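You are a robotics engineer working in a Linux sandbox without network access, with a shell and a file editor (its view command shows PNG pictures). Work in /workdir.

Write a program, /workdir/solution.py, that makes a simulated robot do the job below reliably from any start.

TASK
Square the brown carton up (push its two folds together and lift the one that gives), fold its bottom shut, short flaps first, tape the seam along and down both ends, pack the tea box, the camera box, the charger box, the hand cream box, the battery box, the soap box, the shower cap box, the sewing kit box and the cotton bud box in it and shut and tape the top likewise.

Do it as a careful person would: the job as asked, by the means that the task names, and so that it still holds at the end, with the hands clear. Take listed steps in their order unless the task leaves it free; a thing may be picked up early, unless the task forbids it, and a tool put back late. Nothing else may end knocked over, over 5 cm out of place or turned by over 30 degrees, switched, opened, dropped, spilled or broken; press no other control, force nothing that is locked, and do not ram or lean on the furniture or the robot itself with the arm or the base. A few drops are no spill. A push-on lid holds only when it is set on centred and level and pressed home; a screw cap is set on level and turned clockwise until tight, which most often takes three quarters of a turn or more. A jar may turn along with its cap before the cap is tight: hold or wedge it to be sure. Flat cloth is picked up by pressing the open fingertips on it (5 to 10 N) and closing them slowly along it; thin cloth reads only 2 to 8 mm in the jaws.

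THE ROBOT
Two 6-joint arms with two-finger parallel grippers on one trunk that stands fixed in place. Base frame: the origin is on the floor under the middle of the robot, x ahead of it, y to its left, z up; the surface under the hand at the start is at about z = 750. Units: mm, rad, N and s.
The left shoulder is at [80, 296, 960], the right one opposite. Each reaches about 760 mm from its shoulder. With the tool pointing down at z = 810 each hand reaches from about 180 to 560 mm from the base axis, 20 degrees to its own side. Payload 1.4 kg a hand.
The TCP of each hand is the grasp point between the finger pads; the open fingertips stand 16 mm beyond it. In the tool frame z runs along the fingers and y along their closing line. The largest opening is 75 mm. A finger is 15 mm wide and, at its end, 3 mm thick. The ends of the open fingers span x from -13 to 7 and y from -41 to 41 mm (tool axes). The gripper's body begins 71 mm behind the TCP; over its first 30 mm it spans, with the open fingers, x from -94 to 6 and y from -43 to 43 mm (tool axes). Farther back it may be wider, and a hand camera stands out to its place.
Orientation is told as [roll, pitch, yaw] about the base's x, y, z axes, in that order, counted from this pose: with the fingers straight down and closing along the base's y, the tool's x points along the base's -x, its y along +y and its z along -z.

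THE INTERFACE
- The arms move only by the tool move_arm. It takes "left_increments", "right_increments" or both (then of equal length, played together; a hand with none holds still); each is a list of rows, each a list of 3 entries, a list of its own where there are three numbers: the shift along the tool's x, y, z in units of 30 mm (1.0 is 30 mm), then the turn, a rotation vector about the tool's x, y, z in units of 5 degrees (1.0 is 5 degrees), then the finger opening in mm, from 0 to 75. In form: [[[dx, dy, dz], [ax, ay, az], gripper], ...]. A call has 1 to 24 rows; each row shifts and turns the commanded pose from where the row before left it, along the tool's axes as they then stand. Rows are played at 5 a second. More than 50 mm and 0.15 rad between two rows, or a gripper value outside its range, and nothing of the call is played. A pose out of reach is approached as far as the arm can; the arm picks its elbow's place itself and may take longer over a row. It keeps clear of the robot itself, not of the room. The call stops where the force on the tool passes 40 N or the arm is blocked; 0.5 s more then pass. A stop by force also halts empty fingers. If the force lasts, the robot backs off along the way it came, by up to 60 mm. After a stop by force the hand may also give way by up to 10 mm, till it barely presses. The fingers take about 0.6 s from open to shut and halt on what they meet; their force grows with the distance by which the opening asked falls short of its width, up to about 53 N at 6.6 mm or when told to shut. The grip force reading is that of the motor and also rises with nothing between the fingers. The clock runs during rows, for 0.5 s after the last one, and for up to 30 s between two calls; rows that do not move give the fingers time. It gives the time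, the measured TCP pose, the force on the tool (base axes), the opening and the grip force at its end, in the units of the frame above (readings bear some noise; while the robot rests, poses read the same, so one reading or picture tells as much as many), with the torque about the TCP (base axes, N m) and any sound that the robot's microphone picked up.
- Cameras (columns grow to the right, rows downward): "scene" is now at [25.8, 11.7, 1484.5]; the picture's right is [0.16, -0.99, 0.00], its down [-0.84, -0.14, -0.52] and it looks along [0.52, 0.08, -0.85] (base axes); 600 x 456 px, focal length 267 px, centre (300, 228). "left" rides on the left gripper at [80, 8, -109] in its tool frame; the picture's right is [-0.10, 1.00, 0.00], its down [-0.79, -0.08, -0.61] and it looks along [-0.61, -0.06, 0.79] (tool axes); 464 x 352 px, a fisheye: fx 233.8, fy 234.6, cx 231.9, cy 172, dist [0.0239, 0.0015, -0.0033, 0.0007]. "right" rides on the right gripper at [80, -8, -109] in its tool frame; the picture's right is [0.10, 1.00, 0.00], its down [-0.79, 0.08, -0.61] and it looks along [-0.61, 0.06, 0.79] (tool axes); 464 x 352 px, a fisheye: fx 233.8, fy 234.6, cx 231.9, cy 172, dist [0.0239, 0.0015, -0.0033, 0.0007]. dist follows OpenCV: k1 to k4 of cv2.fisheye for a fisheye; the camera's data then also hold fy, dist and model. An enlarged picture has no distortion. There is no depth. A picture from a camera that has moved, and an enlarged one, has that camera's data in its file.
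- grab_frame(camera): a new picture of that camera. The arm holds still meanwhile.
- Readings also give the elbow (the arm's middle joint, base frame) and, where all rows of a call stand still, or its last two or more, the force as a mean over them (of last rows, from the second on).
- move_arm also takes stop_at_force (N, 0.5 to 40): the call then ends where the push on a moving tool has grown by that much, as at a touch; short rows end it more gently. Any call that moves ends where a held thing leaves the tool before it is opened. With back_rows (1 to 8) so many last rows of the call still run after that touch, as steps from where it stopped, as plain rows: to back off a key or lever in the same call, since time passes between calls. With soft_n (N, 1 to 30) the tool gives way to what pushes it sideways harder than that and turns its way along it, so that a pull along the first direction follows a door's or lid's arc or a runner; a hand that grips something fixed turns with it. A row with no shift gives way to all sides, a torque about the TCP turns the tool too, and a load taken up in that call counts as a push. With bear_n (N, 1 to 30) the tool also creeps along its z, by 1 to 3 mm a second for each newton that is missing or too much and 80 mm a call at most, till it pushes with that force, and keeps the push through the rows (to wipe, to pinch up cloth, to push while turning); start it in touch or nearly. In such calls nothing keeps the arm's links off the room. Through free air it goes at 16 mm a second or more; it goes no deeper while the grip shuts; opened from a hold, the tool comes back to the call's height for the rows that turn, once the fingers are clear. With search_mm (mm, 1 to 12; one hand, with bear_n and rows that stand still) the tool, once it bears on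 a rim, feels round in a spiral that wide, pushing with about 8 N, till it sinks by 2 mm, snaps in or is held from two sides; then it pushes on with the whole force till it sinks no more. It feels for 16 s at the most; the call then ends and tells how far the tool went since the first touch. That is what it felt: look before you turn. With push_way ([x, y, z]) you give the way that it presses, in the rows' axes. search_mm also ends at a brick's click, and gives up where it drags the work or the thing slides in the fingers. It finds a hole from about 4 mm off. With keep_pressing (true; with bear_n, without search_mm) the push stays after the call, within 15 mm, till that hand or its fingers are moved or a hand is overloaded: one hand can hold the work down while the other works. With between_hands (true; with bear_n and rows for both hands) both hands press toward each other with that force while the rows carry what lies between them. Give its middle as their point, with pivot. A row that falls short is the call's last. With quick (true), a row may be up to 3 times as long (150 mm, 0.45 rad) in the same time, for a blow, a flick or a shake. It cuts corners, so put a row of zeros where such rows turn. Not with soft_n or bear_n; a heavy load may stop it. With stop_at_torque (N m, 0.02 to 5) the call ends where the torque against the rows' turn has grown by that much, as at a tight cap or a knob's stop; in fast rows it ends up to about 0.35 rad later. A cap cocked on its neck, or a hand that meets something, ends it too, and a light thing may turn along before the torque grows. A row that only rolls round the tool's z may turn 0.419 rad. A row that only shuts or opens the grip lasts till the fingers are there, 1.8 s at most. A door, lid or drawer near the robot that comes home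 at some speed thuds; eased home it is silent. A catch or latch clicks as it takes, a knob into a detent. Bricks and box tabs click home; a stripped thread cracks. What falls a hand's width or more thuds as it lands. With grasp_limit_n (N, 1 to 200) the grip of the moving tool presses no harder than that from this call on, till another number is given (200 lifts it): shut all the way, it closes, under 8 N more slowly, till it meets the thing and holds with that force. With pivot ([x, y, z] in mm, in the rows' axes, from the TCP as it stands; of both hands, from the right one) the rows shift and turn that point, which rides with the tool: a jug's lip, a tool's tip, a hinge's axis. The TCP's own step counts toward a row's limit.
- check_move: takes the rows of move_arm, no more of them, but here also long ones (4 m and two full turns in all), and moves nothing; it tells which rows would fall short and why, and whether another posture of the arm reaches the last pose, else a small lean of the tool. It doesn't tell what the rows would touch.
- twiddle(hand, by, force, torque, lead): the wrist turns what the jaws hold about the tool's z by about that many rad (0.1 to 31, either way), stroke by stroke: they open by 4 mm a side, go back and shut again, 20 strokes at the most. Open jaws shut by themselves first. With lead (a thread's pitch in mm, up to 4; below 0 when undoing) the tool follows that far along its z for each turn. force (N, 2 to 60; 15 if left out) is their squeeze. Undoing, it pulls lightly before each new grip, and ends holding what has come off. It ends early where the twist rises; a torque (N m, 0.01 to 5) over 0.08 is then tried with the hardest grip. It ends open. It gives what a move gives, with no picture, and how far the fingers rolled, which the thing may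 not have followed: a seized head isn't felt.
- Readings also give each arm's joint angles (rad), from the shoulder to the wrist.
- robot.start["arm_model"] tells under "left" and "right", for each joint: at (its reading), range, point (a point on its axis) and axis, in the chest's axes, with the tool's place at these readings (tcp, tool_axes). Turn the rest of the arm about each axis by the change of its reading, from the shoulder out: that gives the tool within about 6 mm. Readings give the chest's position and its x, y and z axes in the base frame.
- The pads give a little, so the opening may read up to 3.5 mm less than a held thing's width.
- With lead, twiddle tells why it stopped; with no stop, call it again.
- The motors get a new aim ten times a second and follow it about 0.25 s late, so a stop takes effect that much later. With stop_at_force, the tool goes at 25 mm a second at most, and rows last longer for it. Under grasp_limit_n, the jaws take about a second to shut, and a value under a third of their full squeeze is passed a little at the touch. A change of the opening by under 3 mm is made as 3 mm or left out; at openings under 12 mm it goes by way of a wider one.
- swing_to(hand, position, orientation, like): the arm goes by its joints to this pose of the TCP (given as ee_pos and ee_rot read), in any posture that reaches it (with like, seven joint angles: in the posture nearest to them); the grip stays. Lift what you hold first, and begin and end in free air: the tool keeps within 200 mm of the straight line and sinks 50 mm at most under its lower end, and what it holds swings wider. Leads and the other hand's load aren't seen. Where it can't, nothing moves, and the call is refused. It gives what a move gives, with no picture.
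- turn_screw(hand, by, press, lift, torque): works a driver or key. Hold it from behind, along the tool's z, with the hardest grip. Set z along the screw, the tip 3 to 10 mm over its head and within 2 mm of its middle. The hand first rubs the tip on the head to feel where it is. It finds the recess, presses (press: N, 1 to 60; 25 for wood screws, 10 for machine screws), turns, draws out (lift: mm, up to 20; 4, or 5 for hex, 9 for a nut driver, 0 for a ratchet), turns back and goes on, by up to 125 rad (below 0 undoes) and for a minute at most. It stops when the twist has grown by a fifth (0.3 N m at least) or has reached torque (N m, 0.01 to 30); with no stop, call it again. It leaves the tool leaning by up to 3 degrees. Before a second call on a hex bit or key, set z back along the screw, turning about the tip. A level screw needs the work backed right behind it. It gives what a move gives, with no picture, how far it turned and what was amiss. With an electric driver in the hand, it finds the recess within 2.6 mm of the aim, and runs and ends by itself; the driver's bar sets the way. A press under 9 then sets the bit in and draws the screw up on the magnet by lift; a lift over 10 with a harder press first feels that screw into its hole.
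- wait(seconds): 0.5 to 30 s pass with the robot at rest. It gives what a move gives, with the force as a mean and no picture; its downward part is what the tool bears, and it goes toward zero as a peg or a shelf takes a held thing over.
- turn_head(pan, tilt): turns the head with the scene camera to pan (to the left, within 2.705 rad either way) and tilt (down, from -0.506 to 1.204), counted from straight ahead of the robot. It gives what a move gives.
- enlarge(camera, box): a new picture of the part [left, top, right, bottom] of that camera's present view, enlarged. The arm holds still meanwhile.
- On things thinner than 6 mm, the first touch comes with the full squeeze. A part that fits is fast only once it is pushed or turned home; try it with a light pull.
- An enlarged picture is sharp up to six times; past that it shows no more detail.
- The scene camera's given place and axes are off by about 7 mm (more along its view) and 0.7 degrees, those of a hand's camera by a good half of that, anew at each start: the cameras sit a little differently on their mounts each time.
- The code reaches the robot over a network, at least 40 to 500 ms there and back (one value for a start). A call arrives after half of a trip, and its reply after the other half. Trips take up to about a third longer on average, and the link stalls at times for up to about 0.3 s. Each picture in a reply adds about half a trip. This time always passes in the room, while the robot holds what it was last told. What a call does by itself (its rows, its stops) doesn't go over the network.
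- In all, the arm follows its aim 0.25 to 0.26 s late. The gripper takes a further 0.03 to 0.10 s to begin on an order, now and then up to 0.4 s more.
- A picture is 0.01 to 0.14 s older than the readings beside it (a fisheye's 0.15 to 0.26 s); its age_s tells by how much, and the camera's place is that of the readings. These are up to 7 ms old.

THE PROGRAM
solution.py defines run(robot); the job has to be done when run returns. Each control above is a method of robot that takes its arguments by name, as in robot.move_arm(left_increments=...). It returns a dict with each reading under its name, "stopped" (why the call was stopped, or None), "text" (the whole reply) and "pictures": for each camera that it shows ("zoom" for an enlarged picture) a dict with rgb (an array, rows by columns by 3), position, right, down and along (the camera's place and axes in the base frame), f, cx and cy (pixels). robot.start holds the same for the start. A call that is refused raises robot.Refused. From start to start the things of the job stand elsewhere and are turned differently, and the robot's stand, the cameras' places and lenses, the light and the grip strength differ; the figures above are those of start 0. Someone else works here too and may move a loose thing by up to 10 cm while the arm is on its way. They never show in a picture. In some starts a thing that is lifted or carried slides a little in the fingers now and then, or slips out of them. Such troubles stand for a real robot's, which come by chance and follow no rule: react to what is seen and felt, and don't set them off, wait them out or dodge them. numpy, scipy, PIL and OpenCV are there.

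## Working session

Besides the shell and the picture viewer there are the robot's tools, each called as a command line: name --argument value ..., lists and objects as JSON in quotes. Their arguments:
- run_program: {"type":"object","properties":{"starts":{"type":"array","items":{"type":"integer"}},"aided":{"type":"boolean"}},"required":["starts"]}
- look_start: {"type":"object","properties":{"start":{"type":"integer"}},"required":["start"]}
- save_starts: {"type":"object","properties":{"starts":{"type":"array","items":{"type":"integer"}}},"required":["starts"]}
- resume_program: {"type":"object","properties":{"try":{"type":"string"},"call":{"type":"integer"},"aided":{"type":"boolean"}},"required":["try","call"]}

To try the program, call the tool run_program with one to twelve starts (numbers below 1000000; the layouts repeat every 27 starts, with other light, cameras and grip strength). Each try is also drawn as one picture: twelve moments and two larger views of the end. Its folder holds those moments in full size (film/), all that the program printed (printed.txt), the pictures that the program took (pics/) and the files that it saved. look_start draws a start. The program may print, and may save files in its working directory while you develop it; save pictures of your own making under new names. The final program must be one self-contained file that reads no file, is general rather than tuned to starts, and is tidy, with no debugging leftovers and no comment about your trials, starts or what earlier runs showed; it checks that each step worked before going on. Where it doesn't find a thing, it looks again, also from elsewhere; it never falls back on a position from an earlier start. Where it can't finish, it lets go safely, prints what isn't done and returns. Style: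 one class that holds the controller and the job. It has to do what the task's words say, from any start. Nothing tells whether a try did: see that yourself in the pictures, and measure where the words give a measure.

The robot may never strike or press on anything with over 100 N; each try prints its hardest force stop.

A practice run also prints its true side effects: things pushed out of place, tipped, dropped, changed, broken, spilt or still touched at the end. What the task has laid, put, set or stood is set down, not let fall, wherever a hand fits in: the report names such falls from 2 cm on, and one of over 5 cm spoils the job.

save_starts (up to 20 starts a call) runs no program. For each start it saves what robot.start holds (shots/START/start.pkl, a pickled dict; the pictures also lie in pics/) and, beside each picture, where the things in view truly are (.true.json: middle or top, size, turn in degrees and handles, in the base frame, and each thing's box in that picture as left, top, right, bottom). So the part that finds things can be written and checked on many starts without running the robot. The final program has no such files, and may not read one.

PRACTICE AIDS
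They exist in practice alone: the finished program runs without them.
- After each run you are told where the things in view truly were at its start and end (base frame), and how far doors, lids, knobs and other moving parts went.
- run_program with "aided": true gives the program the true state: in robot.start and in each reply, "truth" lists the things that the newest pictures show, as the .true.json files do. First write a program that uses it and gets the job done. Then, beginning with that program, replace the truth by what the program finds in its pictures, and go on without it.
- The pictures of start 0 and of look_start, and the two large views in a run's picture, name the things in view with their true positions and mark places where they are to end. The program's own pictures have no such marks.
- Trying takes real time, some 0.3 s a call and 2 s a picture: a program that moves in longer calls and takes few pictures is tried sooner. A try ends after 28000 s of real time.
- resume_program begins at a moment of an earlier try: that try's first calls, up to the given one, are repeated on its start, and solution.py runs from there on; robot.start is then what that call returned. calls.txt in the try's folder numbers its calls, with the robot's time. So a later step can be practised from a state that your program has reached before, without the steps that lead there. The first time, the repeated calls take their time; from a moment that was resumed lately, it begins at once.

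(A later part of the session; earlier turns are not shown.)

```bash
cd /workdir && cat src/c_look.py; sed -n 1,200p dry.py | cut -c1-220 | head -90
```

```text
    # ---------------------------------------------------------------- looking

    def view_of(self, camera, picture):
        """The picture with its camera's corrected pose, and the robot marked as hiding things."""
        view, mount = make_view(picture), self.mount[camera]
        if camera == 'scene':
            view = view._replace(position=view.position + view.axes @ mount[:3], axes=view.axes @ spin(mount[3:]))
        else:
            (read_p, read_R), (p, R) = self.read_pose(camera), self.pose(camera)
            view = view._replace(position=p + R @ (read_R.T @ (view.position - read_p) + mount[:3]),
                                 axes=R @ spin(mount[3:]) @ read_R.T @ view.axes)
        for hand in HANDS:
            p, R = self.pose(hand)
            finger, other, body, camera_part = hand_parts(self.opening(hand))
            for part in finger, other, grid((-97, 0), (-75, 75), (-62, -90)):
                hide(view, p + part @ R.T)
            if hand != camera:
                ball = unit(grid(*[(-1, -0.4, 0.4, 1)] * 3)) * 55
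                wrist, elbow = p - R @ vec(44, 0, 200), vec(*self.reading[hand + '_elbow'])
                for part in (p + body @ R.T, p + np.r_[camera_part, [(0, 0, -120)]] @ R.T,
                             np.r_[wrist + ball, elbow + ball], np.r_[elbow + ball, arm_base(hand) + ball]):
                    hide(view, part)
        return view

    def look(self, camera):
        return self.view_of(camera, self.call('grab_frame', camera=camera)['pictures'][camera])

    def zoom(self, centre, radius):
        """The head camera's enlarged view of a place."""
        whole = 2 * self.head.middle + 1
        half = whole / whole[0] * min(self.head.focal[0] * radius / norm(centre - self.head.position) * 1.35, whole[0] / 2)
        middle = np.clip(project(self.head, centre), half, whole - half)
        reply = self.call('enlarge', camera='scene', box=[int(edge) for edge in (*(middle - half), *(middle + half))])
        return self.view_of('scene', reply['pictures']['zoom'])

    def spot_box(self, view, name, sides=1):
        """The best match for a box in a view, and its score: where it was, lying anywhere free, or tipped over."""
        was, tint = self.boxes.get(name), self.table_tint if view.dist is None else ground_tint(view)
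        best = None, 0
        if was:
            box, score = fit_box(view, was, (5, 5, 0, 5))
            best = box, 1.25 * score * likeness(view, name, box, tint)
        taken = [block for other, block in self.obstacles(name).items() if other != 'flat']
        for side in range(sides * (best[1] < 1.2)):
            box, score = find_box(view, name, np.roll(BOXES[name], side) / 2, self.table, tint, taken)
            if box and was:
                score *= 0.8 if norm(box.centre - was.centre) < 130 else 0.7
            best = max(best, (box, score * (0.85 if side else 1)), key=lambda match: match[1])
        return best

    def find_boxes(self, *needed):
        """Looks for the boxes on the table. Those that are not needed keep their places if they are hidden."""
        best = dict.fromkeys((*self.boxes, *needed), (None, 0))
        for attempt in range(4):
            views = [self.zoom(vec(*place, TABLE), 270 + 40 * attempt) for place in ((480, 270), (560, -110))]
            views += [self.look(hand) for hand in HANDS if attempt and self.boxes]
            for view, name in product(views, best):
                if 'carton' in self.fixtures:
                    hide(view, corners(self.fixtures['carton'], (-0.9, 0.9), (-0.9, 0.7), (0, 0.95)))
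                if best[name][1] < 1.4 and (name in needed or not attempt):
                    best[name] = max(best[name], self.spot_box(view, name, 3 if attempt else 1), key=lambda match: match[1])
            found = {name: box for name, (box, score) in best.items() if score > 0.9 - 0.07 * attempt * (name in needed)}
            if set(needed) <= set(found):
                return self.boxes.update(found)
            self.park(aside=(60, -60, -120, 0)[attempt])
        raise RuntimeError('cannot find the ' + ', '.join(set(needed) - set(found)) + ' box')

    def see_carton(self, place, spread, *states):
        """Finds the carton near a place (x, y, yaw, shear) in one of the states (lying, upright, folds); sets the frame."""
        def sealed(fit):
            return self.sealed and min(fit.x[5:]) > 70

        def merit(fit):
            tape = 0.4 + 1.6 * taped_share(view, self.table_tint, fit.x[:3] + RIM[fit.stance[1]] * Z, fit.x[3])
            return fit.explained * (0.1 + fit.quality) ** 2 * (tape if sealed(fit) else 1) * (1.12 if fit is fits[0] else 1)

        place, spread = np.insert(vec(*place), 2, TABLE), np.insert(vec(*spread), 2, 0) + 0.01
        shifts = np.pad(np.r_[[ZERO], 45 * heading(np.arange(0, 360, 90))], ((0, 0), (0, 6)))
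        for attempt in range(4):
            guesses = [(state[:2], np.r_[place, state[2]]) for state in states]
            view = self.zoom(np.mean([carton_panels(x[None], stance) for stance, x in guesses], (0, 1, 2, 3)), 200 + 2 * spread[0])
            brown = brownness(view, self.table_tint)
            fit = fit_carton(view, brown, *guesses[0], spread)
            if len(states) > 1 or fit.quality < 0.74:
                fits = [fit_carton(view, brown, stance, x + shift, spread) for stance, x in guesses for shift in shifts]
                fit = max(fits, key=merit)
            refolded = None if fit.stance[0] or sealed(fit) else other_folds(view, fit.stance, fit.x)
            if refolded is not None:
                fit = fit_carton(view, brown, fit.stance, refolded, np.minimum(spread, (8, 8, 0.01, 3, 3, 3, 3, 3, 3)))
            self.report_carton(guesses[0][1], fit)
            if fit.quality > 0.66 - 0.03 * attempt and norm(fit.x[:2] - place[:2]) < 60:
                break
            place[:2], spread[[0, 1, 3]], spread[5:] = fit.x[:2], (45, 45, 15), np.minimum(2 * spread[5:], 12)
        else:
            raise RuntimeError('cannot make out the carton')
        (self.lying, self.upright), self.shear, self.folds, self.sealed = fit.stance, fit.x[4], fit.x[5:], sealed(fit)
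        shift = -85 * cos(self.shear) * heading(fit.x[3] - 90) if self.lying else RIM[self.upright] * Z
        self.set_frame(fit.x[:3] + shift, fit.x[3])

    def see_standing(self, folds, doubt, moved=12):
        """Finds the standing carton again, given how doubtful its folds and its place are."""
        spread = moved, moved, moved / 2.5, 0 if self.taped else moved / 2.4, *np.broadcast_to(doubt, 4)
        self.see_carton((*self.origin[:2], self.yaw, 90), spread, (False, self.upright, folds))

    def see_squared(self, *states, doubt=3):
        """Finds the squared carton when it may have slid or tipped into one of the states."""
        self.see_carton((*self.origin[:2], self.yaw, 90), (22, 22, 9, 0 if self.taped else 20, *[doubt] * 4), *states)

    def see_anew(self):
        """Finds out how the squared carton is after a mishap."""
        states = [(False, self.upright, folds) for folds in ((SHUT,) if self.sealed else (OPEN, SPLAYED)) + (SPRUNG,)]
        if not self.stacks:
            states += [(True, self.taped, OPEN)] + [(False, True, OPEN), (False, False, SHUT)] * self.taped
        self.see_squared(*dict.fromkeys(states), doubt=5)

    def see_flat(self, centre, spread):
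        yaw = self.flat.yaw if 'flat' in self.fixtures else self.table.yaw
        self.see_carton((*centre[:2], yaw, 2), (spread, spread, 18, 0, *OPEN), (True, False, OPEN))
        self.flat = self.fixtures['flat'] = Block(self.at(85, 0, 0), self.yaw, vec(136, 205, 12))

    def on_table(self, ahead, left):
        """A point given from the middle of the table's front edge."""
        return self.table.centre + turn(Z, self.table.yaw) @ vec(ahead - 256, left, 0)

    def see_table(self):
        """Finds the table, and with it the leaflet on it and the wall and the door's lever beside it."""
        self.head = self.look('scene')
        self.table, self.table_tint = find_table(self.head)
        for name, (ahead, left, up, *half) in FIXTURES.items():
            self.fixtures[name] = Block(self.on_table(ahead, left) + up * Z, self.table.yaw, vec(*half))

    def take_stock(self):
        """Finds the boxes and the carton, and calibrates the arms and cameras on the boxes."""
        self.rise()
        self.call('turn_head', pan=0, tilt=1.0)
        self.see_table()
        self.find_boxes(*BOXES)
        self.see_flat(self.on_table(165, -55), 60)
        self.calibrate({hand: self.survey(hand) for hand in HANDS})
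        self.see_table()
        self.see_flat(self.flat.centre, 15)
        self.lane = np.clip(self.origin[1] - 30, -130, -75)

    # ---------------------------------------------------------------- calibration

    def vantage(self, hand, pitch, roll):
        """The pose with that wrist from which the hand's camera sees most of the boxes near by."""
        p = grid(np.arange(340, 620, 30), SIDE[hand] * np.arange(-30, 330, 30), (915,))
        out = heading(bearing((p - arm_base(hand)).T))
        R = tool_axes(out * cos(pitch) - Z * sin(pitch), -out) @ turn(Z, roll * SIDE[hand])
        local = (np.array([box.centre for box in self.boxes.values()]) - p[:, None]) @ R - vec(80, 0, -109)
        tilt, aside = np.degrees(np.arctan2(-local[..., 0], local[..., 2])), np.abs(unit(local)[..., 1])
        worth = (tilt > 2) * (tilt < 45) * (aside < 0.65) * np.where(tilt > 28, 0.4, 1) * 300 / np.maximum(norm(local), 260)
        best = np.argmax(worth.sum(1) - 0.1 * self.awkwardness(hand, '', p, R, 75)[0])
        return way(p[best], R[best], 75)

    def sightings(self, view):
        """Where the boxes in a hand camera's view are, as the camera's present pose has it."""
        def outline(box):
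            return box.centre + EDGES[:, ::3].reshape(-1, 3) * box.half @ turn(Z, -box.yaw)

        def open_to_view(name, box):
            rays = outline(box) + np.linspace(0, 0.5, 12)[:, None, None] * (view.position - outline(box))
            free = np.min([gap(other, rays).min(0) for key, other in self.boxes.items() if key != name], 0) > 0
            return (free * sample(view.clear, project(view, outline(box)))).mean()

        def score(x, reach):
            Q = spin(x[:, :3])
            return sum(box_score(view, box.half, view.position + x[:, 3:] + Q @ (box.centre - view.position),
                                 Q @ turn(Z, box.yaw), reach) for box in near.values())

        near = {name: box for name, box in self.boxes.items()
                if norm(box.centre - view.position) < 480 and open_to_view(name, box) > 0.5}
        if len(near) < 2:
            return {}
        x = climb(score, np.zeros(6), (2.5, 2.5, 2.5, 8, 8, 6), 20, 240)[0]
        Q = spin(x[:3])
        given, view = view, view._replace(position=view.position - Q.T @ x[3:], axes=Q.T @ view.axes)
        fits = {name: fit_box(view, box, (3, 3, 3, 3)) for name, box in near.items() if open_to_view(name, box) > 0.8}
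        return {name: given.position + Q @ (box.centre - view.position) for name, (box, score) in fits.items() if score > 1}

    def survey(self, hand):
        """What the hand's camera sees of the boxes and of its own fingertips, in the tool frame."""
        seen, views = [], []
        for pitch, roll in (80, 0), (72, -85), (52, 0), (66, 70):
            self.swing(**{hand: self.vantage(hand, pitch, roll)})
            view, (p, R) = self.look(hand), self.pose(hand)
            views.append(view.sharp[..., 2])
            seen += [(self.joints(hand), name, RANGE * (point - view.position) @ R) for name, point in self.sightings(view).items()]
        guesses = project(view, p + FINGERTIPS @ R.T)
        pixels = np.array([fingertip_pixel(np.max(views, 0), guess) for guess in guesses])
        tips = sight(view, pixels) @ view.axes.T @ R if abs(np.diff((pixels - guesses)[:, 1])) < 6 else np.zeros((2, 3))
        self.park(hand)
        return seen, tips, (view.position - p) @ R

    def calibrate(self, surveys):
        """Finds the errors of the joints' readings and of the three cameras' mounts."""
        def boxes(error):
            eye, rays = self.head.position + self.head.axes @ error[:3], centres - self.head.position
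            rays = rays @ self.head.axes @ spin(error[3:]).T @ self.head.axes.T
            return dict(zip(self.boxes, eye + rays * (centres[:, 2:] - eye[2]) / rays[:, 2:]))

        def residuals(x):
            places, parts = boxes(x[:6]), []
            for hand, error in zip(HANDS, x[6:].reshape(2, 12)):
                seen, tips, eye = surveys[hand]
                joints, names, rays = map(np.array, zip(*seen))
                p, R = forward(hand, joints + np.radians(error[:6]))
                eye, rays = eye + error[6:9], rays @ spin(error[9:]).T
                miss = np.einsum('nji,nj->ni', R, [places[name] for name in names] - p) - eye - rays
                miss -= 0.75 * unit(rays) * (miss * unit(rays)).sum(1, keepdims=True)
                parts += [miss * 90 / norm(rays)[:, None], 2 * np.cross(FINGERTIPS - eye, tips @ spin(error[9:]).T)]
            return np.concatenate(parts)

        centres = np.array([box.centre for box in self.boxes.values()])
        x = refine(residuals, vec(4, 4, 9, *[0.4] * 3, *[0.45, 0.6, 0.8, 1.3, 1.3, 1.6, 5, 3, 6, 0.3, 0.3, 0.3] * 2))
        if np.median(norm(residuals(x))) > 2:
            raise RuntimeError('the cameras do not agree on where the boxes are')
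        self.mount['scene'] = x[:6]
        self.boxes = {name: self.boxes[name]._replace(centre=centre) for name, centre in boxes(x[:6]).items()}
        for hand, error in zip(HANDS, x[6:].reshape(2, 12)):
            self.offset[hand], self.mount[hand] = np.radians(error[:6]), error[6:]
            self.want[hand] = way(*self.pose(hand), self.want[hand][2])
"""kinematic dry run of the loader's files (no physics): finds unreachable poses"""
import sys,os,re,pickle,json,glob,types,numpy as np
sys.path.insert(0,'/workdir/dev'); os.makedirs('/workdir/tmp/dry',exist_ok=True); os.chdir('/workdir/tmp/dry')
sys.modules['exp']=types.ModuleType('exp'); G=sys.modules['exp'].__dict__
os.system('cd /workdir; cat src/*.py > tmp/all.py')
for f in re.search(r'in "(.*)"\.split',open('/workdir/solution.py').read()).group(1).split(): exec(compile(open('/workdir/'+f).read(),f,'exec'),G)
from exp import *
S=int(sys.argv[1]) if len(sys.argv)>1 else 1; G['DRY']=True
T={t['name']:t for f in glob.glob(f'/workdir/shots/{S}/pics/*.true.json') for t in json.load(open(f))['things']}
FLAT=[(375,-38,12),(470,-60,0),(500,-131,7),(456,-123,-12),(325,-192,-43),(520,-110,0),(481,-19,15),(377,15,-3),(442,-74,-10),(420,-10,0),(524,-111,-17),(410,-70,4),(389,-138,-5),(466,-101,4)][S]
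class R:
    start=pickle.load(open(f'/workdir/shots/{S}/start.pkl','rb'))
    def __getattr__(s,n): return lambda **k: dict(s.start,stopped=None,text='',truth=[],pictures=dict(s.start['pictures'],zoom=s.start['pictures']['scene']))
D=Dev; rp=D.read_pose; D.read_pose=lambda s,h: s.sent[h] if hasattr(s,'sent') else rp(s,h)
ps=D.pose; D.pose=lambda s,h: s.want[h][:2] if hasattr(s,'want') else ps(s,h)
D.show=D.ang=D.ang2=D.ck=D.settle=D.retrim=D.where=D.note_=D.report_roller=D.report_packed=D.touch=D.troller=D.calibrate=D.report=D.report_carton=D.report_gun=D.brief=D.check_pinch=lambda *a,**k:None
D.holds=D.pinches=lambda *a:True
D.find_boxes=lambda s,*names:s.boxes.update({n:s.boxes.get(n) or Block(vec(*T[n+' box']['centre']),T[n+' box']['yaw'],vec(*BOXES[n])/2) for n in names if n+' box' in T})
G['fit_box']=lambda v,b,*a:(b._replace(centre=v.position+(b.centre-v.position)/RANGE),2)
def lk(s,c):
    v=make_view(R.start['pictures'][c])
    if c=='scene': return v
    p,Q=s.pose(c); return v._replace(position=p+Q@[80,0,-109])
D.look=lk; D.zoom=lambda s,*a:s.look('scene')
D.sightings=lambda s,v:{}
def fc(v,b,st,x,sp):
    x=x.copy()
    if st==(True,False) and x[4]<5 and not hasattr(D,'moved'): x[:2]=vec(*FLAT[:2])+85*heading(FLAT[2]-90)[:2]; x[3]=FLAT[2]
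    return Fit(1+(st[0]==getattr(D,'dlying',0)),1,st,x)
G['fit_carton']=fc
pu=D.pull
def pull(s,g):
    pu(s,g); b=s.boxes[g.name]; o=(b.centre-arm_base(g.hand))*(1,1,0); s.boxes[g.name]=b._replace(centre=b.centre-unit(o)*np.clip(norm(o)-650,35,70))
D.pull=pull
D.report=lambda s,g,*a:print(f"{g.name[:3]}:{g.hand[0]}{'' if g.width else 'P'}{g.cost:.0f}",end=' ')
if os.path.exists('/workdir/dev/drystub.py'): exec(open('/workdir/dev/drystub.py').read())
pl=D.play; seen=set()
def say(*a):
    if a[:3] not in seen: seen.add(a[:3]); print(' ',*a)
def caller():
    f=sys._getframe(2)
    while f.f_code.co_name in('move','swing','loose_way','g','park','rise','<dictcomp>','<listcomp>'): f=f.f_back
    return f.f_code.co_name,f.f_lineno
def play(s,rows,*a,**k):
    for h in rows:
        q=np.array([r[0] for r in rows[h]]); p,R=forward(h,q); m=inverse(h,p,R)[1]; c=p+R@[88,0,-118]
        if m.min()<.02: say('tight',*caller(),h,round(m.min(),2),p[m.argmin()].round(),np.degrees(q[m.argmin()]).round())
        b=(c[:,0]<182)&(c[:,2]<900)
        if b.any(): say('body',*caller(),h,c[b][0].round())
        f=sys._getframe(1); names=[]
        while f: names.append(f.f_code.co_name); f=f.f_back
        if getattr(s,'model',None) is not None:
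            import geo
            P=carton_panels(s.model[0][None],s.model[1])[0]; hp=geo.hand_points(rows[h][-1][1]); worst=(99,)
            sw=-SIDE[h]*np.degrees(q[:,0]); e=arm_base(h)+heading(sw)*(20+UPPER*np.sin(q[:,1:2]))+Z*UPPER*np.cos(q[:,1:2]); fo=q[:,1:2]+q[:,2:3]-CRANK; w=e+FORE*(heading(sw)*np.sin(fo)+Z*np.cos(fo))
            parts={n:p[:,None]+v[::3]@R.transpose(0,2,1) for n,v in hp.items() if 'swing' in names or n not in('tip','finger')}; parts['wrist']=np.stack([w+t*(p-R@vec(44,0,166)-w) for t in(0,.5,1)],1)
            if s.load[h][0] and 'swing' in names: parts['gun']=p[:,None]+(np.r_[grid(range(-108,20,16),(-12,12),(-16,16)),grid((140,187,200),(10,33,45),(-25,25)),np.concatenate([vec(82,-25,z)+55*heading(np.arange(0,360,3
            parts['fore']=np.stack([e+t*(w-e) for t in np.linspace(0,1,9)],1)
            for n,v in parts.items():
                for i,pan in enumerate(P):
                    d=geo.dist(v.reshape(-1,3),(pan[0],pan[1]-pan[0],pan[3]-pan[0]))-35*(n in('fore','wrist'))
                    worst=min(worst,(round(d),n,'lrfb'[i//3]+('wall','flap','end')[i%3]))
            if worst[0]<(14 if 'swing' in names else 5): say('near',*caller(),h,*worst)
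    return pl(s,rows,*a,**k)
D.play=play
wr=within_reach
def wr2(h,P,R,*a,**k):
    Q=wr(h,P,R,*a,**k); d=np.degrees(rotvec(R.T@Q))
    if np.linalg.norm(d)>13: say('lean',*caller(),h,d.round())
    return Q
G['within_reach']=wr2
run(R()); print('dry ok')
```

```bash
cd /workdir && ls shots | tr '\n' ' '; sed -n 80,200p dev/d.py | cut -c1-200; cat tmp/lay.py
```

```text
0 1 10 11 12 13 2 27 28 29 3 30 31 32 33 34 4 5 6 7 8 9             u=np.clip(proj(s.cam,P),[w,w*.76],[600-w,456-w*.76]); s.call('enlarge',camera='scene',box=[int(b) for b in(u[0]-w,u[1]-w*.76,u[0]+w,u[1]+w*.76)])
    def tcarton(s):
        """front wall centre, axes (u, toward top flaps, inward), shear"""
        T={k.replace('brown carton','').strip():t for k,t in s.T.items() if 'brown carton' in k}
        def res(x):
            R=Rotation.from_rotvec(x[3:6]).as_matrix(); t=vec(cos(x[6]*50),0,sin(x[6]*50)); A=vec(-120,0,2); B=vec(120,0,2); n=vec(t[2],0,-t[0])
            W={'front':ZERO,'right':B+85*t+1.8*n,'left':A+85*t-1.8*n,'back':(A+B)/2+170*t+vec(0,0,1.8+6*cos(x[6]*50)**8)}; out=[]; w=lambda p:x[:3]*100+R@p
            for k,e in T.items():
                p=k.split()
                if k=='': out.append(w(ZERO)-e['centre'])
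                elif k=='inside': out.append(w(vec(0,-45,86))-e['top'])
                elif p[1]=='wall':
                    out+=[w(W[p[0]])-e['centre'],.7*(w({'right':B,'left':A+170*t,'back':B+170*t}[p[0]])-e['pivot'])]
                else: out.append(w(W[p[0]]+Y*(1 if p[1]=='top' else -1)*(46.6 if p[0] in('left','right') else 51))-e['pivot'])
                if 'axis' in e:
                    d={'wall':Y,'front':X,'back':X,'left':t,'right':t}['wall' if p[1]=='wall' else p[0]]; out.append(60*np.cross(R@d,e['axis']))
                if 'yaw' in e: out.append([60*sin(bearing(R[:,0])-e['yaw'])])
                if k.endswith('wall') and 'now' in e: out.append([3*(x[6]*50-(180-e['now'] if p[0]=='back' else e['now']))])
            return np.concatenate(out)
        best=min((least_squares(res,np.r_[4.5,-1,8.5,rotvec(turn(Z,-90)@turn(X,-a)),b]) for a,b in((0,.04),(0,1.5),(90,1.7),(180,1.8),(270,1.8))),key=lambda r:r.cost); x=best.x
        return x[:3]*100,Rotation.from_rotvec(x[3:6]).as_matrix(),x[6]*50,len(T)
    def where(s,P=None,w=150,tag=''):
        s.fresh(P,w)
        if getattr(s,'rc',0): s.pic('right')
        o,R,sh,n=s.tcarton(); c=o+R@vec(85*cos(sh),0,86*sin(sh))
        print(f'  {tag} mid=%d,%d,%d'%tuple(c),f'y{bearing(R[:,0])+90:.0f} phi{np.degrees(np.arctan2(-R[2,1],R[2,2]))%360:.0f} r{np.degrees(R[2,0]):.0f} sh{sh:.0f}',end=''); s.ang2(); return o,R,sh,c
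    def ang2(s):
        print('',*[''.join(w[0] for w in n.replace('brown carton ','').replace('back','Back').split()[:2])+str(round(t['now'])) for n,t in sorted(s.T.items()) if 'now' in t and 'flap' in n and abs(t['
    def report_gun(s,p,yaw,m):
        t={t['name']:t for t in s.lasttruth}.get('blue tape gun') if getattr(s,'lasttruth',0) else None
        s.keep('gun',[p+ring(r,np.arange(0,361,10))@turn(Z,-yaw) for r in(37.5,55)]+[p+np.array([[-108,-11,15],[12,-11,15],[12,11,15],[-108,11,15],[-108,-11,15]])@turn(Z,-yaw)])
        print(s.n,'gun',p[:2].round(),round(yaw),f'm={m:.2f}',t and f"err={(p-t['handles'][0]-48*heading(t['yaw']))[:2].round()} {yaw-t['yaw']:.0f} tilt={t['tilt']}")
    def note_(s,tag):
        if getattr(s,'quiet',0) or not s.T: return
        o=s.where(s.origin if s.origin[2]>800 else None,130,tag=f'{s.n} {tag}')
        if s.origin[2]>800 and tag not in('turning','near','squeezed') and norm((o[3]-s.origin)[:2])>45: raise RuntimeError('carton moved')
    def troller(s):
        if not s.T or s.quiet: return
        s.T.pop('blue tape gun',0); s.pic(); s.T.get('blue tape gun') or s.pic('right')
        if 'blue tape gun' not in s.T: return
        t=s.T['blue tape gun']; d=vec(*t['centre'])-t['handles'][0]
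        p,R=s.pose(RIGHT); n=unit(R[:,2]-unit(d)*(unit(d)@R[:,2])); e=unit(d); f=np.cross(n,e)
        ang=np.degrees(np.arctan2(17.7,93.7)); a=e*cos(ang)+f*sin(ang); b=e*sin(ang)-f*cos(ang)
        r=vec(*t['centre'])+141*a-50*b; A=np.c_[s.u,s.v,Z]
        print('  roller true',(r-s.origin)@A,'read',(p+R@s.contact[RIGHT]-s.origin)@A); return r,p+R@ROLLER
    def report_roller(s,x,m):
        p,R=s.pose(RIGHT); s.keep('gun',[p+(x+12*heading(np.arange(0,361,10))-26*Z)@R.T]); print(s.n,'roller',x-ROLLER,'m=%.2f'%m,'seen',(p+R@x-s.origin)@np.c_[s.u,s.v,Z]); s.troller()
    def roll(s,*a):
        t=s.tr; s.tr=0; r=Packer.roll(s,*a); s.tr=t; print(s.n,'lays',r,*[x[7:] for x in s.sounds],end=' '); s.sounds=[]; s.brief(); return r
    def report_lift(s,d): print(s.n,'lifted %.1f'%d)
    def report_tape(s,h,c): s.keep('gun',[]); print(s.n,'tape heard',h,'covered %.2f'%c)
    def report_trouble(s):
        import traceback
        print('TROUBLE',s.n,*['%s:%d'%(f.name,f.lineno) for f in traceback.extract_tb(sys.exc_info()[2]) if 'all.py' in f.filename][1:])
    def report_packed(s):
        if not s.T: return
        s.zoom(s.origin,150); A=np.c_[s.u,s.v,Z]
        print('  in:',*['%s %d,%d,%d y%d t%d'%(t['name'][:4],*(vec(*t['centre'])-s.origin)@A+(0,0,91.6),wrap(t['yaw']-s.yaw+90,180),t.get('tilt',0)) for t in s.lasttruth if t['name'].endswith(' box') 
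    def force(s,h):
        q=inverse(h,*s.read_pose(h))[0]; d=inverse(h,*s.sent[h])[0]-q
        J=np.stack([give(h,q[None],e[None],s.contact[h])[0] for e in np.eye(3)],1)
        F=np.linalg.lstsq(J/LAG[:,None],d/LAG,rcond=None)[0]; A=np.c_[s.u,s.v,Z]
        print('   ',h[0],'defl',np.degrees(d),'F',F@A,'read',vec(*s.reading[h+'_wrist_force'])@A)
    def trace(s,on=True,pics=()):
        """print the tips after every move"""
        s.tr=on
    def move(s,*a,**k):
        Packer.move(s,*a,**k)
        if getattr(s,'tr',0):
            f=sys._getframe(1)
            if f.f_code.co_name=='swing': f=f.f_back
            A=np.c_[s.u,s.v,Z]; o=f'{s.n} {f.f_code.co_name[:9]}'
            for h in HANDS:
                if h in k:
                    p,R=s.pose(h); c,C=s.want[h][:2]; d=p+R@s.contact[h]-s.origin; e=p+R@s.contact[h]-c-C@s.contact[h]
                    o+=' %s %d,%d,%d e%d,%d,%d F%d,%d,%d o%.0f'%(h[0].upper(),*(d@A).round(),*(e@A).round(),*(vec(*s.reading[h+'_wrist_force'])@A).round(),s.opening(h))
            print(o,*[x[7:] for x in s.sounds]); s.sounds=[]
            if s.tr==2: s.where(s.origin,130)

def stages(robot,steps,stop=None,trace=(),quiet=()):
    """runs the named steps, from the checkpoint that this try was resumed at"""
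    s=Dev(robot,'auto' if robot.start['t']>0 or 'DRYCK' in globals() else None); names=[n for n,_ in steps]
    for n,f in steps[names.index(s.stage)+1 if hasattr(s,'stage') else 0:]:
        s.tr=((n in trace)+2*(n+'!' in trace))*('DRY' not in globals()); s.quiet=n in quiet; f(s); s.ck(n)
        if n==stop: break
import sys,types,pickle,glob
m=types.ModuleType('exp'); sys.modules['exp']=m; exec(open('tmp/all.py').read(),m.__dict__); globals().update({k:v for k,v in m.__dict__.items() if k[:2]!='__'})
np.set_printoptions(precision=0,suppress=True,linewidth=170)
S={}
for k,f in sorted(pickle.load(open('tmp/stock.pkl','rb')).items()):
    s=Packer.__new__(Packer); s.__dict__.update(pickle.load(open(f,'rb'))); S[k]=s
```

```bash
cd /workdir && sed -n 330,723p src/d_job.py
```

```text
        self.move(15, right=self.bent(RIGHT, end, 15, 30, 52, 25))
        self.move(right=[way(grip=40), self.withdrawn(RIGHT, 75)])
        self.rise(RIGHT)

    def crease_short_flaps(self):
        """Bends both short flaps inward, so that they stay leaning. Both hands pinch them at first."""
        self.move(left=[way(grip=40), self.withdrawn(LEFT, 70)])
        self.rise(LEFT)
        self.crease(RIGHT)
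        self.see_standing((0, 22, 0, 0), (8, 10, 3, 3))
        fold = self.folds[0]
        p, R = self.on_end_flap(LEFT, fold, back=60)[:2]
        self.swing(right=[loose_way(RIGHT, p + height * Z, R, 60) for height in (35, 0)])
        self.settle(RIGHT)
        self.move(right=[self.on_end_flap(LEFT, fold), way(grip=0), self.on_end_flap(LEFT, 0)])
        self.check_pinch(RIGHT)
        self.crease(LEFT)
        self.see_standing((20, 20, 0, 0), (10, 10, 3, 3))
        self.creased = True

    def fingertip(self, a, b, z, push=0):
        """The right fingertips over the carton, the hand leaning out over its right end."""
        R = tool_axes(0.45 * self.v - self.u * sin(25) - Z * cos(25), 0.7 * self.u - self.v)
        return tip_way(self.at(a, b, z), within_reach(RIGHT, self.at(a, b, z), R), 0, -push * Z)

    def bar(self, a, z, lean=44, push=0, b=-6):
        """The right hand with the slope of its fingers level, or less so, and its wrist leaning away from the back flap."""
        R = turn(self.u, 18) @ tool_axes(-self.u * sin(lean) - Z * cos(lean), -self.u)
        return tip_way(self.at(a, b, z), within_reach(RIGHT, self.at(a, b, z), R, (1, 3, 1.2), 0.04), 0, -push * Z)

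    def on_left_flap(self, a, z, push=0):
        """The left fingertips over the left short flap."""
        p, R = self.at(a, 24, z), tool_axes(self.u * sin(50) - Z * cos(50), -self.u)
        return tip_way(p, within_reach(LEFT, p, R, (2, 1, 2), 0.04), 0, -push * Z)

    def fold_short_flaps(self):
        """The right hand pulls the left flap down for the left hand to hold, then folds the right one and stays on both."""
        bar, press, start = self.bar, self.on_left_flap, min(self.folds[0], 20)
        if self.folds[0] < 42:
            arc = [(84 * sin(fold) - 145, 84 * cos(fold) - 2) for fold in (start, 32, 50, 68, 80, 95)]
            self.swing(right=bar(arc[0][0], 150, 30))
            self.settle(RIGHT, tolerance=4)
            self.move(15, right=[bar(*point, 28, push) for point, push in zip(arc, (0, 4, 3, 3, 3, 5))])
            self.note_('pulled')
            self.move(right=[bar(-60, 40, 28), bar(-55, 125, 33)])
        self.swing(left=press(-110, 130), right=bar(10, 130))
        self.move(left=press(-82, 75), right=bar(10, 100))
        self.settle(*HANDS, tolerance=4)
        self.move(15, left=[press(-78, 26, 2), press(-76, 8, 4.5)])
        self.note_('left')
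        self.move(15, right=[bar(-10, 55, 44, 3), bar(-30, 20, 44, 3), bar(-33, -2, 46, 5)])
        self.move(right=[bar(-30, 40), bar(-30, 70), bar(-52, 70)])
        self.move(15, right=[bar(-60, 25, 44, 2), bar(-62, -2, 43, 5.5)])
        self.note_('right')
        self.move(left=[press(-80, 30), press(-170, 90)])
        self.see_standing((88, 88, 0, 0), 4, 16)
        self.check_folds(60, -90, -20, -20)

    def check_folds(self, *least):
        for name, fold, needed in zip(('left', 'right', 'front', 'back'), self.folds, least):
            if fold < needed:
                raise RuntimeError(f'the {name} flap is not shut')

    def on_long_flap(self, side, fold, grip=None, back=0, up=0, push=0):
        """The left hand at the left end of the back (side 1) or front (-1) long flap."""
        flap, pitch = Z * cos(fold) - side * self.v * sin(fold), 6 + back / 7
        fingers = self.u * cos(pitch) - flap * sin(pitch)
        p = self.at(-102 + 84 * side * cos(self.shear) - back, 84 * side, 4 + up) + 60 * flap
        return way(p, tool_axes(fingers, -flap), grip, -push * Z)

    def pinch_long_flap(self, side, fold):
        for deeper in 0, 10:
            self.move(left=self.on_long_flap(side, fold, 60, 45))
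            self.settle(LEFT, tolerance=4)
            self.move(left=[self.on_long_flap(side, fold, back=-deeper), way(grip=0)])
            if self.opening(LEFT) > 0.8:
                break
        self.check_pinch(LEFT)

    def swivel(self):
        """Draws the carton's left end in by its pinched flap, until the arms can pass each other in taping."""
        angle = np.clip((17.5 + self.origin @ vec(0.06, 0.082, 0) - self.yaw) / 1.24, 0, 24)
        pivot, Q = self.at(160, 0, 0), turn(Z, angle)
        forces = {LEFT: -2 * self.v, RIGHT: -5 * Z}
        self.move(8, **{hand: [way(force=forces[hand]), (*loose_way(hand, pivot + Q @ (p - pivot), Q @ R)[:3], forces[hand]),
                               way(force=force)]
                        for hand, (p, R, _, force) in self.want.items()})
        self.set_frame(pivot + Q @ (self.origin - pivot), self.yaw + angle)

    def fold_back_flap(self, fold):
        """Folds the back flap over the short ones with the left hand, and leaves the right fingertips on it."""
        pinch, tip = self.on_long_flap, self.fingertip
        self.swing(left=pinch(1, fold, 60, 70, 25))
        self.pinch_long_flap(1, fold)
        if norm(self.want[RIGHT][0] - self.origin) < 120:
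            for push in 9, 0:
                self.move(12, left=[pinch(1, angle, push=2) for angle in (15, 30, 40)])
                self.note_('back 43')
                if self.opening(LEFT) < 5.5 or not push:
                    break
                self.move(12, left=pinch(1, 0))
                self.move(12, right=way(force=-push * Z))
            self.check_pinch(LEFT)
            self.swing(30, right=[self.bar(-45, 70, b=-30), self.bar(0, 130, b=-35)])
        self.move(12, left=[pinch(1, max(angle, fold), push=2) for angle in (45, 60, 76)])
        self.note_('back 76')
        down, *away = pinch(1, 80), pinch(1, 80, 34, up=12), pinch(1, 80, back=55, up=12)
        self.swing(right=tip(85, 20, 120))
        self.see_standing((87, 87, self.folds[2], 75), (2, 2, 3, 6), 18)
        self.check_folds(50, 50, -20, 50)
        b = (27, 37, 20)[self.tried['back flap'] % 3]
        self.tried['back flap'] += 1
        self.move(15, right=[tip(70, b, 60), tip(70, b, 24)])
        self.move(15, left=down, right=tip(70, b, 14, 6.5))
        self.note_('R on')
        self.move(left=away)
        self.note_('released')
        self.move(12, right=tip(70, b, 7, 8))
        self.note_('back flat')

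    def fold_front_flap(self, fold):
        """Folds the front flap with the left hand, and leaves its fingertips on both long flaps."""
        pinch = self.on_long_flap
        self.move(left=pinch(-1, fold, 60, 55, 20))
        self.see_standing((90, 90, fold, 90), (1, 1, 3, 3))
        self.check_folds(70, 70, -20, 70)
        self.tried['back flap'] -= 1
        self.pinch_long_flap(-1, fold)
        self.move(12, left=[pinch(-1, max(angle, fold)) for angle in (15, 30, 45, 60, 76)])
        self.note_('front')
        self.swivel()
        self.note_('swivelled')
        self.move(left=[way(grip=14), pinch(-1, 50, 50), pinch(-1, 50, back=55, up=8)])
        self.swing(left=self.straddle(-25, 120, a=-130))
        self.see_standing((90, 90, 40, 90), (1, 1, 6, 3))
        self.move(left=self.straddle(-30, 75))
        self.move(12, left=[self.straddle(-57 + 60 * sin(angle), 4 + 60 * cos(angle), turn(self.u, -angle) @ self.v * push)
                            for angle, push in ((15, 0), (35, 0), (55, 1), (72, 2))] + [self.straddle(0, 7, -12 * Z)])
        self.move(right=[way(), self.shifted(RIGHT, 45 * Z, 14), self.fingertip(160, -40, 130)])
        self.park(RIGHT)

    def fold_long_flaps(self):
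        front, back = self.folds[2:] * (self.folds[2:] > 12)
        if min(front, back) < 44:
            self.fold_back_flap(back)
            self.fold_front_flap(front)
        else:
            self.swing(left=self.straddle(0, 120, grip=75))
            self.settle(LEFT)
            self.move(12, left=[self.straddle(0, 25, -5 * Z, grip=75), self.straddle(0, 7, -12 * Z)])
        self.see_standing(SHUT, (1, 1, 5, 5))
        self.check_folds(78, 78, 78, 78)

    def straddle(self, b, z, force=ZERO, a=-75, grip=52):
        """The left hand's open fingertips, one for each long flap."""
        R = tool_axes(self.u * sin(35) - Z * cos(35), -self.u)
        return tip_way(self.at(a, b, z), within_reach(LEFT, self.at(a, b, z), R, (2, 1, 2), 0.04), grip, force)

    # ---------------------------------------------------------------- taping

    def take_gun(self):
        """Picks the lying gun up with the hand camera toward its nose, and anew if it has slipped in the fingers."""
        for _ in range(6):
            self.see_gun(1)
            if not self.gun_is_at(*self.gun_place(), 26):
                self.set_gun_aside()
                continue
            if not self.grasp_gun(1):
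                continue
            self.contact[RIGHT] = ROLLER
            self.move(15, right=self.gun_path())
            if self.holds_gun():
                self.swing(right=self.roller(240, 70, 12))
            if not self.holds_gun():
                self.forget(RIGHT)
            elif self.see_roller():
                return
            else:
                self.lay_gun_down()
        raise RuntimeError('the tape gun does not stay in the hand')

    def gun_path(self):
        """The gun's way up from where it was taken, and in from the table's edges."""
        (grip, R), base = self.taken[RIGHT], arm_base(RIGHT)
        Q = turn(Z, -28 - bearing(grip - base))
        inner = base + Q @ (grip - base)
        return [way(grip + 28 * Z, R), way(inner + 70 * Z, Q @ R), loose_way(RIGHT, inner + 200 * Z, Q @ R)]

    def lay_gun_down(self):
        *low, high = self.gun_path()
        self.swing(right=[self.roller(240, 150 if self.upright else 80, 12), high])
        self.move(right=low[::-1])
        self.release(RIGHT, self.taken[RIGHT][0])

    def roller(self, a, z, lean, push=(0, 0), skew=0, b=0):
        """The gun nose down with its roller over the seam; push is along u and z."""
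        u = heading(self.yaw - 90 + skew)
        R = turn(u, -4) @ tool_axes(np.cross(Z, u), u * sin(lean) - Z * cos(lean))
        return way(self.at(a, b, z) - R @ self.contact[RIGHT], R, 0, push[0] * self.u + push[1] * Z)

    def see_roller(self):
        """Holds the roller beside the carton's right end and finds where it sits in the hand. Whether it was found."""
        for a in 165, 195:
            self.move(right=self.roller(a, 35, 12))
            self.settle(RIGHT)
            p, R = self.pose(RIGHT)
            guess = p + R @ ROLLER
            shift, match = find_roller(self.zoom(guess, 110), guess, R, (R * (5, 5, 12)).T, self.table_tint)
            self.report_roller(ROLLER + shift @ R, match)
            if match > 0.55:
                self.contact[RIGHT] = ROLLER + shift @ R
                return True
        return False

    def see_roller_on_top(self):
        """Corrects the right hand's readings by where the roller is seen to stand on the carton."""
        self.feel(RIGHT, Z, 25)
        p, R = self.pose(RIGHT)
        guess = p + R @ self.contact[RIGHT]
        shift, match = find_roller(self.zoom(guess, 110), guess, R, 9 * np.array([X, Y]), self.table_tint)
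        self.report_roller(self.contact[RIGHT] + shift @ R, match)
        if match > 0.5:
            self.correct(RIGHT, shift)

    def roll(self, *path):
        """Rolls the gun along a path. Gives what was heard: a rip is tape running off, a snap is tape parting."""
        self.sounds = []
        self.move(8, fragile=True, right=list(path))
        return re.findall('rip|snap', ' '.join(self.sounds)) or ['nothing']

    def anchor(self, z, force=ZERO, back=0, grip=None):
        """The left fingertips on the far left corner of the shut carton, out of the gun's way."""
        R = tool_axes(heading(-100) * sin(66) - Z * cos(66), -Z) @ turn(Z, -55)
        p = self.at(-80, 64, z) - back * R[:, 2]
        return tip_way(p, within_reach(LEFT, p, R), grip, force)

    def start_tape(self):
        """Lays tape up the right end and onto the top, while the left hand holds the flaps down."""
        roller, end, top = self.roller, False, False
        for again in range(3):
            if again and not self.see_roller():
                break
            self.move(15, right=roller(158, -46, 12))
            self.settle(RIGHT)
            self.move(8, right=[roller(134, -46, 12), roller(134, -46, 12, (-4.5, 0))])
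            self.feel(RIGHT, self.u, 25)
            self.troller()
            end |= self.roll(roller(134, -46, 12, (-4.5, 0)), roller(134, -6, 12, (-4.5, 0.5)))[-1] == 'rip'
            self.move(8, right=[roller(134, 14, 12), roller(130, 34, 12), roller(100, 32, 12), roller(102, 19, 12),
                                roller(102, 19, 12, (0, -7))])
            self.see_roller_on_top()
            top |= self.roll(roller(102, 19, 12, (0, -7)), roller(35, 19, 12, (-0.5, -7)))[-1] == 'rip'
            self.sealed |= top
            self.troller()
            if end and top:
                return
            self.move(15, right=[roller(35, 19, 12), roller(60, 120, 12), roller(170, 120, 12)])
        raise RuntimeError('the tape does not take')

    def finish_tape(self):
        """Lays the tape on along the seam and down the left end, and tears it off."""
        skew = np.clip(45 - self.yaw, 0, min(16, 17 - self.contact[RIGHT][2] / 5))

        def roller(a, z, lean, push=(0, 0)):
            return self.roller(a, z, lean, push, skew * min(lean / 54, 1))

        self.move(left=[self.straddle(0, 7), self.straddle(0, 50), self.straddle(30, 70, a=-200)])
        self.swing(left=self.anchor(50, back=40, grip=0))
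        self.move(left=self.anchor(25))
        self.move(12, left=[self.anchor(10), self.anchor(10, (-12 if self.upright else -15) * Z)])
        for a, lean in (-25, 27), (-88, 50):
            self.roll(roller(a, 19, lean, (-0.5, -7)))
            self.see_roller_on_top()
        self.roll(roller(-110, 19, 54, (-0.5, -7)))
        self.note_('far edge')
        self.troller()
        self.move(8, right=[roller(-120, 19, 55), roller(-148, 18, 58)])
        for _ in range(3):
            self.move(8, right=[roller(-150, -8, 58), roller(-137, -8, 58), roller(-137, -8, 58, (4.5, 0))])
            self.feel(RIGHT, self.u, 25)
            heard = self.roll(*[roller(-137, z, lean, (4.5, -0.5)) for z, lean in ((-8, 58), (-30, 58), (-50, 54))])
            self.note_('down')
            self.troller()
            self.move(8, right=[roller(-137, -48, 54), roller(-160, -42, 52)])
            if heard[0] == 'rip':
                break
            skew -= 3
        self.move(left=[self.anchor(10), self.anchor(24, back=8), self.anchor(55, back=30)])
        self.park(LEFT)
        self.move(right=self.roller(-170, 75, 40, skew=skew))

    def tape(self):
        """Tapes the seam of the flaps that the left hand holds down, and checks the tape."""
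        self.take_gun()
        self.start_tape()
        self.finish_tape()
        self.lay_gun_down()
        self.park()
        self.see_standing(SHUT, (1, 1, 5, 5), 25)
        view = self.zoom(self.origin, 150)
        covered, left_end = taped_share(view, self.table_tint, self.origin, self.yaw), end_is_taped(view, self.origin, self.yaw)
        self.report_tape(left_end, covered)
        if covered < 0.97 or not left_end:
            raise RuntimeError('the tape does not cover the seam and both ends')
        self.taped, self.creased, self.folds = True, False, vec(*SHUT)

    def on_front_flap(self, fold, grip=None, back=0):
        """The right hand's pinch from above on the middle of the front flap."""
        Q = turn(self.u, -fold)
        R = Q @ tool_axes(-self.u * sin(15) - Z * cos(15), self.u)
        return loose_way(RIGHT, self.at(0, -84, 4) + Q @ ((62 + back) * Z), R, grip)

    def haul(self, centre, yaw):
        """Draws the open carton to a place by its front flap, which is bent out of the short flaps' way if they are up."""
        fold, pinch = self.folds[2], self.on_front_flap
        self.swing(right=[pinch(fold / 2, 55, 110), pinch(fold, 55, 60)])
        self.settle(RIGHT, tolerance=4)
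        self.move(right=[pinch(fold), way(grip=0)])
        self.check_pinch(RIGHT)
        if self.stacks and not self.creased:
            self.move(15, right=[pinch(angle) for angle in (-15, -30, -10)])
            self.folds[2] = fold = -3
        self.set_frame(np.r_[centre[:2], self.origin[2]], yaw)
        self.move(12, right=[pinch(fold), way(grip=34)])
        self.move(right=pinch(fold, back=70))
        self.rise(RIGHT)
        self.see_standing(self.folds, 5, 18)

    def close(self, centre, yaw):
        """Folds the open end shut at a place and tapes it, going on from how far that has got."""
        if self.lying or not self.creased:
            if self.stacks:
                self.haul(self.origin, self.yaw)
            self.erect(centre, yaw)
            self.crease_short_flaps()
        elif self.sealed:
            self.slide(centre + vec(-42, -28, 0), 29)
        elif self.folds[2] < 20 and (norm((self.origin - centre)[:2]) > 30 or abs(self.yaw - yaw) > 8):
            self.haul(centre, yaw)
        if max(self.folds[2:]) < 20:
            self.fold_short_flaps()
        self.fold_long_flaps()
        self.tape()

    def hook(self, hand, centre, yaw, pitch, gap=0, squeeze=0):
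        """The pad of the outer one of the open fingers on an end wall, the inner finger beside a long wall."""
        inward, slant = heading(yaw - 90) * SIDE[hand], heading(yaw) * cos(pitch) - Z * sin(pitch)
        R = tool_axes(inward * sin(36) + slant * cos(36), np.cross(slant, heading(yaw - 90)))
        return way(centre - (124 + gap) * inward - R @ self.contact[hand], R, 75, squeeze * inward)

    def lay_down(self, to_centre, to_yaw):
        """Takes the carton between both hands and lays it on its back, its open end toward the robot."""
        start, yaw = self.at(0, -64, -45), self.yaw
        end = to_centre + 5 * heading(to_yaw) + 152 * Z
        self.contact = {hand: TIP + 37.5 * SIDE[hand] * Y for hand in HANDS}
        self.swing(**{hand: loose_way(hand, *self.hook(hand, start + 95 * Z, yaw, 45, 60)[:3]) for hand in HANDS})
        self.move(**self.both(self.hook, (start + 20 * Z - 15 * self.v, yaw, 35, 60), (start - 10 * self.v, yaw, 30, 25)))
        self.settle(*HANDS, tolerance=4)
        self.note_('near')
        self.move(8, **self.both(self.hook, (start, yaw, 30, 12), (start, yaw, 30), (start, yaw, 30, 0, 7)))
        self.note_('squeezed')
        for stage in ((start + 50 * Z + 20 * X, yaw, 32, 0, 7), ((start + end) / 2 + 84 * Z, to_yaw, 38, 0, 7),
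                      (end + 70 * Z - 30 * X, to_yaw, 47, 0, 7), (end - 10 * Z, to_yaw, 47, 0, 7)):
            self.move(10, **self.both(self.hook, stage))
            self.note_('turning')
        self.move(10, **self.both(self.hook, (end, to_yaw, 47), (end + 12 * Z, to_yaw, 50, 25), (end + 80 * Z, to_yaw, 50, 40)))
        self.contact = {hand: TIP for hand in HANDS}
        self.set_frame(to_centre, to_yaw)

    def slide(self, centre, yaw):
        """Slides the carton, lying or standing with its taped end up, to a place."""
        for attempt in range(4):
            place, top = np.r_[centre[:2], self.origin[2]], 176 if self.lying else 7
            if norm(self.origin - place) < (30 if self.lying else 20) + 4 * attempt and abs(self.yaw - yaw) < 6 + 4 * self.lying:
                return
            self.drag([(-80, 0, top), (80, 0, top)], place, yaw + 0.12 * (yaw - self.yaw))
            self.set_frame(place, yaw)
            self.park()
            self.see_squared((self.lying, self.upright, self.folds))

    def turn_over(self):
        """Stands the carton on its taped bottom, by way of its back, ready for packing."""
        centre, yaw = TURNING_PLACE
        if not self.upright:
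            self.slide(centre, yaw)
            self.lay_down(centre + 57 * X, yaw)
            self.rise()
            self.see_squared((True, True, OPEN), (False, True, OPEN), (False, False, SHUT))
        if not self.upright:
            raise RuntimeError('the carton does not turn over')
        if self.lying:
            self.slide(centre + 57 * X, yaw)
        self.erect(*PACKING_PLACE)
        self.splay()
```

save_starts --starts '[14,15,16,17,18,19,20,21,22,23,24,25,26]'

```text
shots/14: start.pkl, pics/000_scene.true.json, pics/000_right.true.json, pics/000_left.true.json
shots/15: start.pkl, pics/000_scene.true.json, pics/000_right.true.json, pics/000_left.true.json
shots/16: start.pkl, pics/000_scene.true.json, pics/000_right.true.json, pics/000_left.true.json
shots/17: start.pkl, pics/000_scene.true.json, pics/000_right.true.json, pics/000_left.true.json
shots/18: start.pkl, pics/000_scene.true.json, pics/000_right.true.json, pics/000_left.true.json
shots/19: start.pkl, pics/000_scene.true.json, pics/000_right.true.json, pics/000_left.true.json
shots/20: start.pkl, pics/000_scene.true.json, pics/000_right.true.json, pics/000_left.true.json
shots/21: start.pkl, pics/000_scene.true.json, pics/000_right.true.json, pics/000_left.true.json
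shots/22: start.pkl, pics/000_scene.true.json, pics/000_right.true.json, pics/000_left.true.json
shots/23: start.pkl, pics/000_scene.true.json, pics/000_right.true.json, pics/000_left.true.json
shots/24: start.pkl, pics/000_scene.true.json, pics/000_right.true.json, pics/000_left.true.json
shots/25: start.pkl, pics/000_scene.true.json, pics/000_right.true.json, pics/000_left.true.json
shots/26: start.pkl, pics/000_scene.true.json, pics/000_right.true.json, pics/000_left.true.json
```

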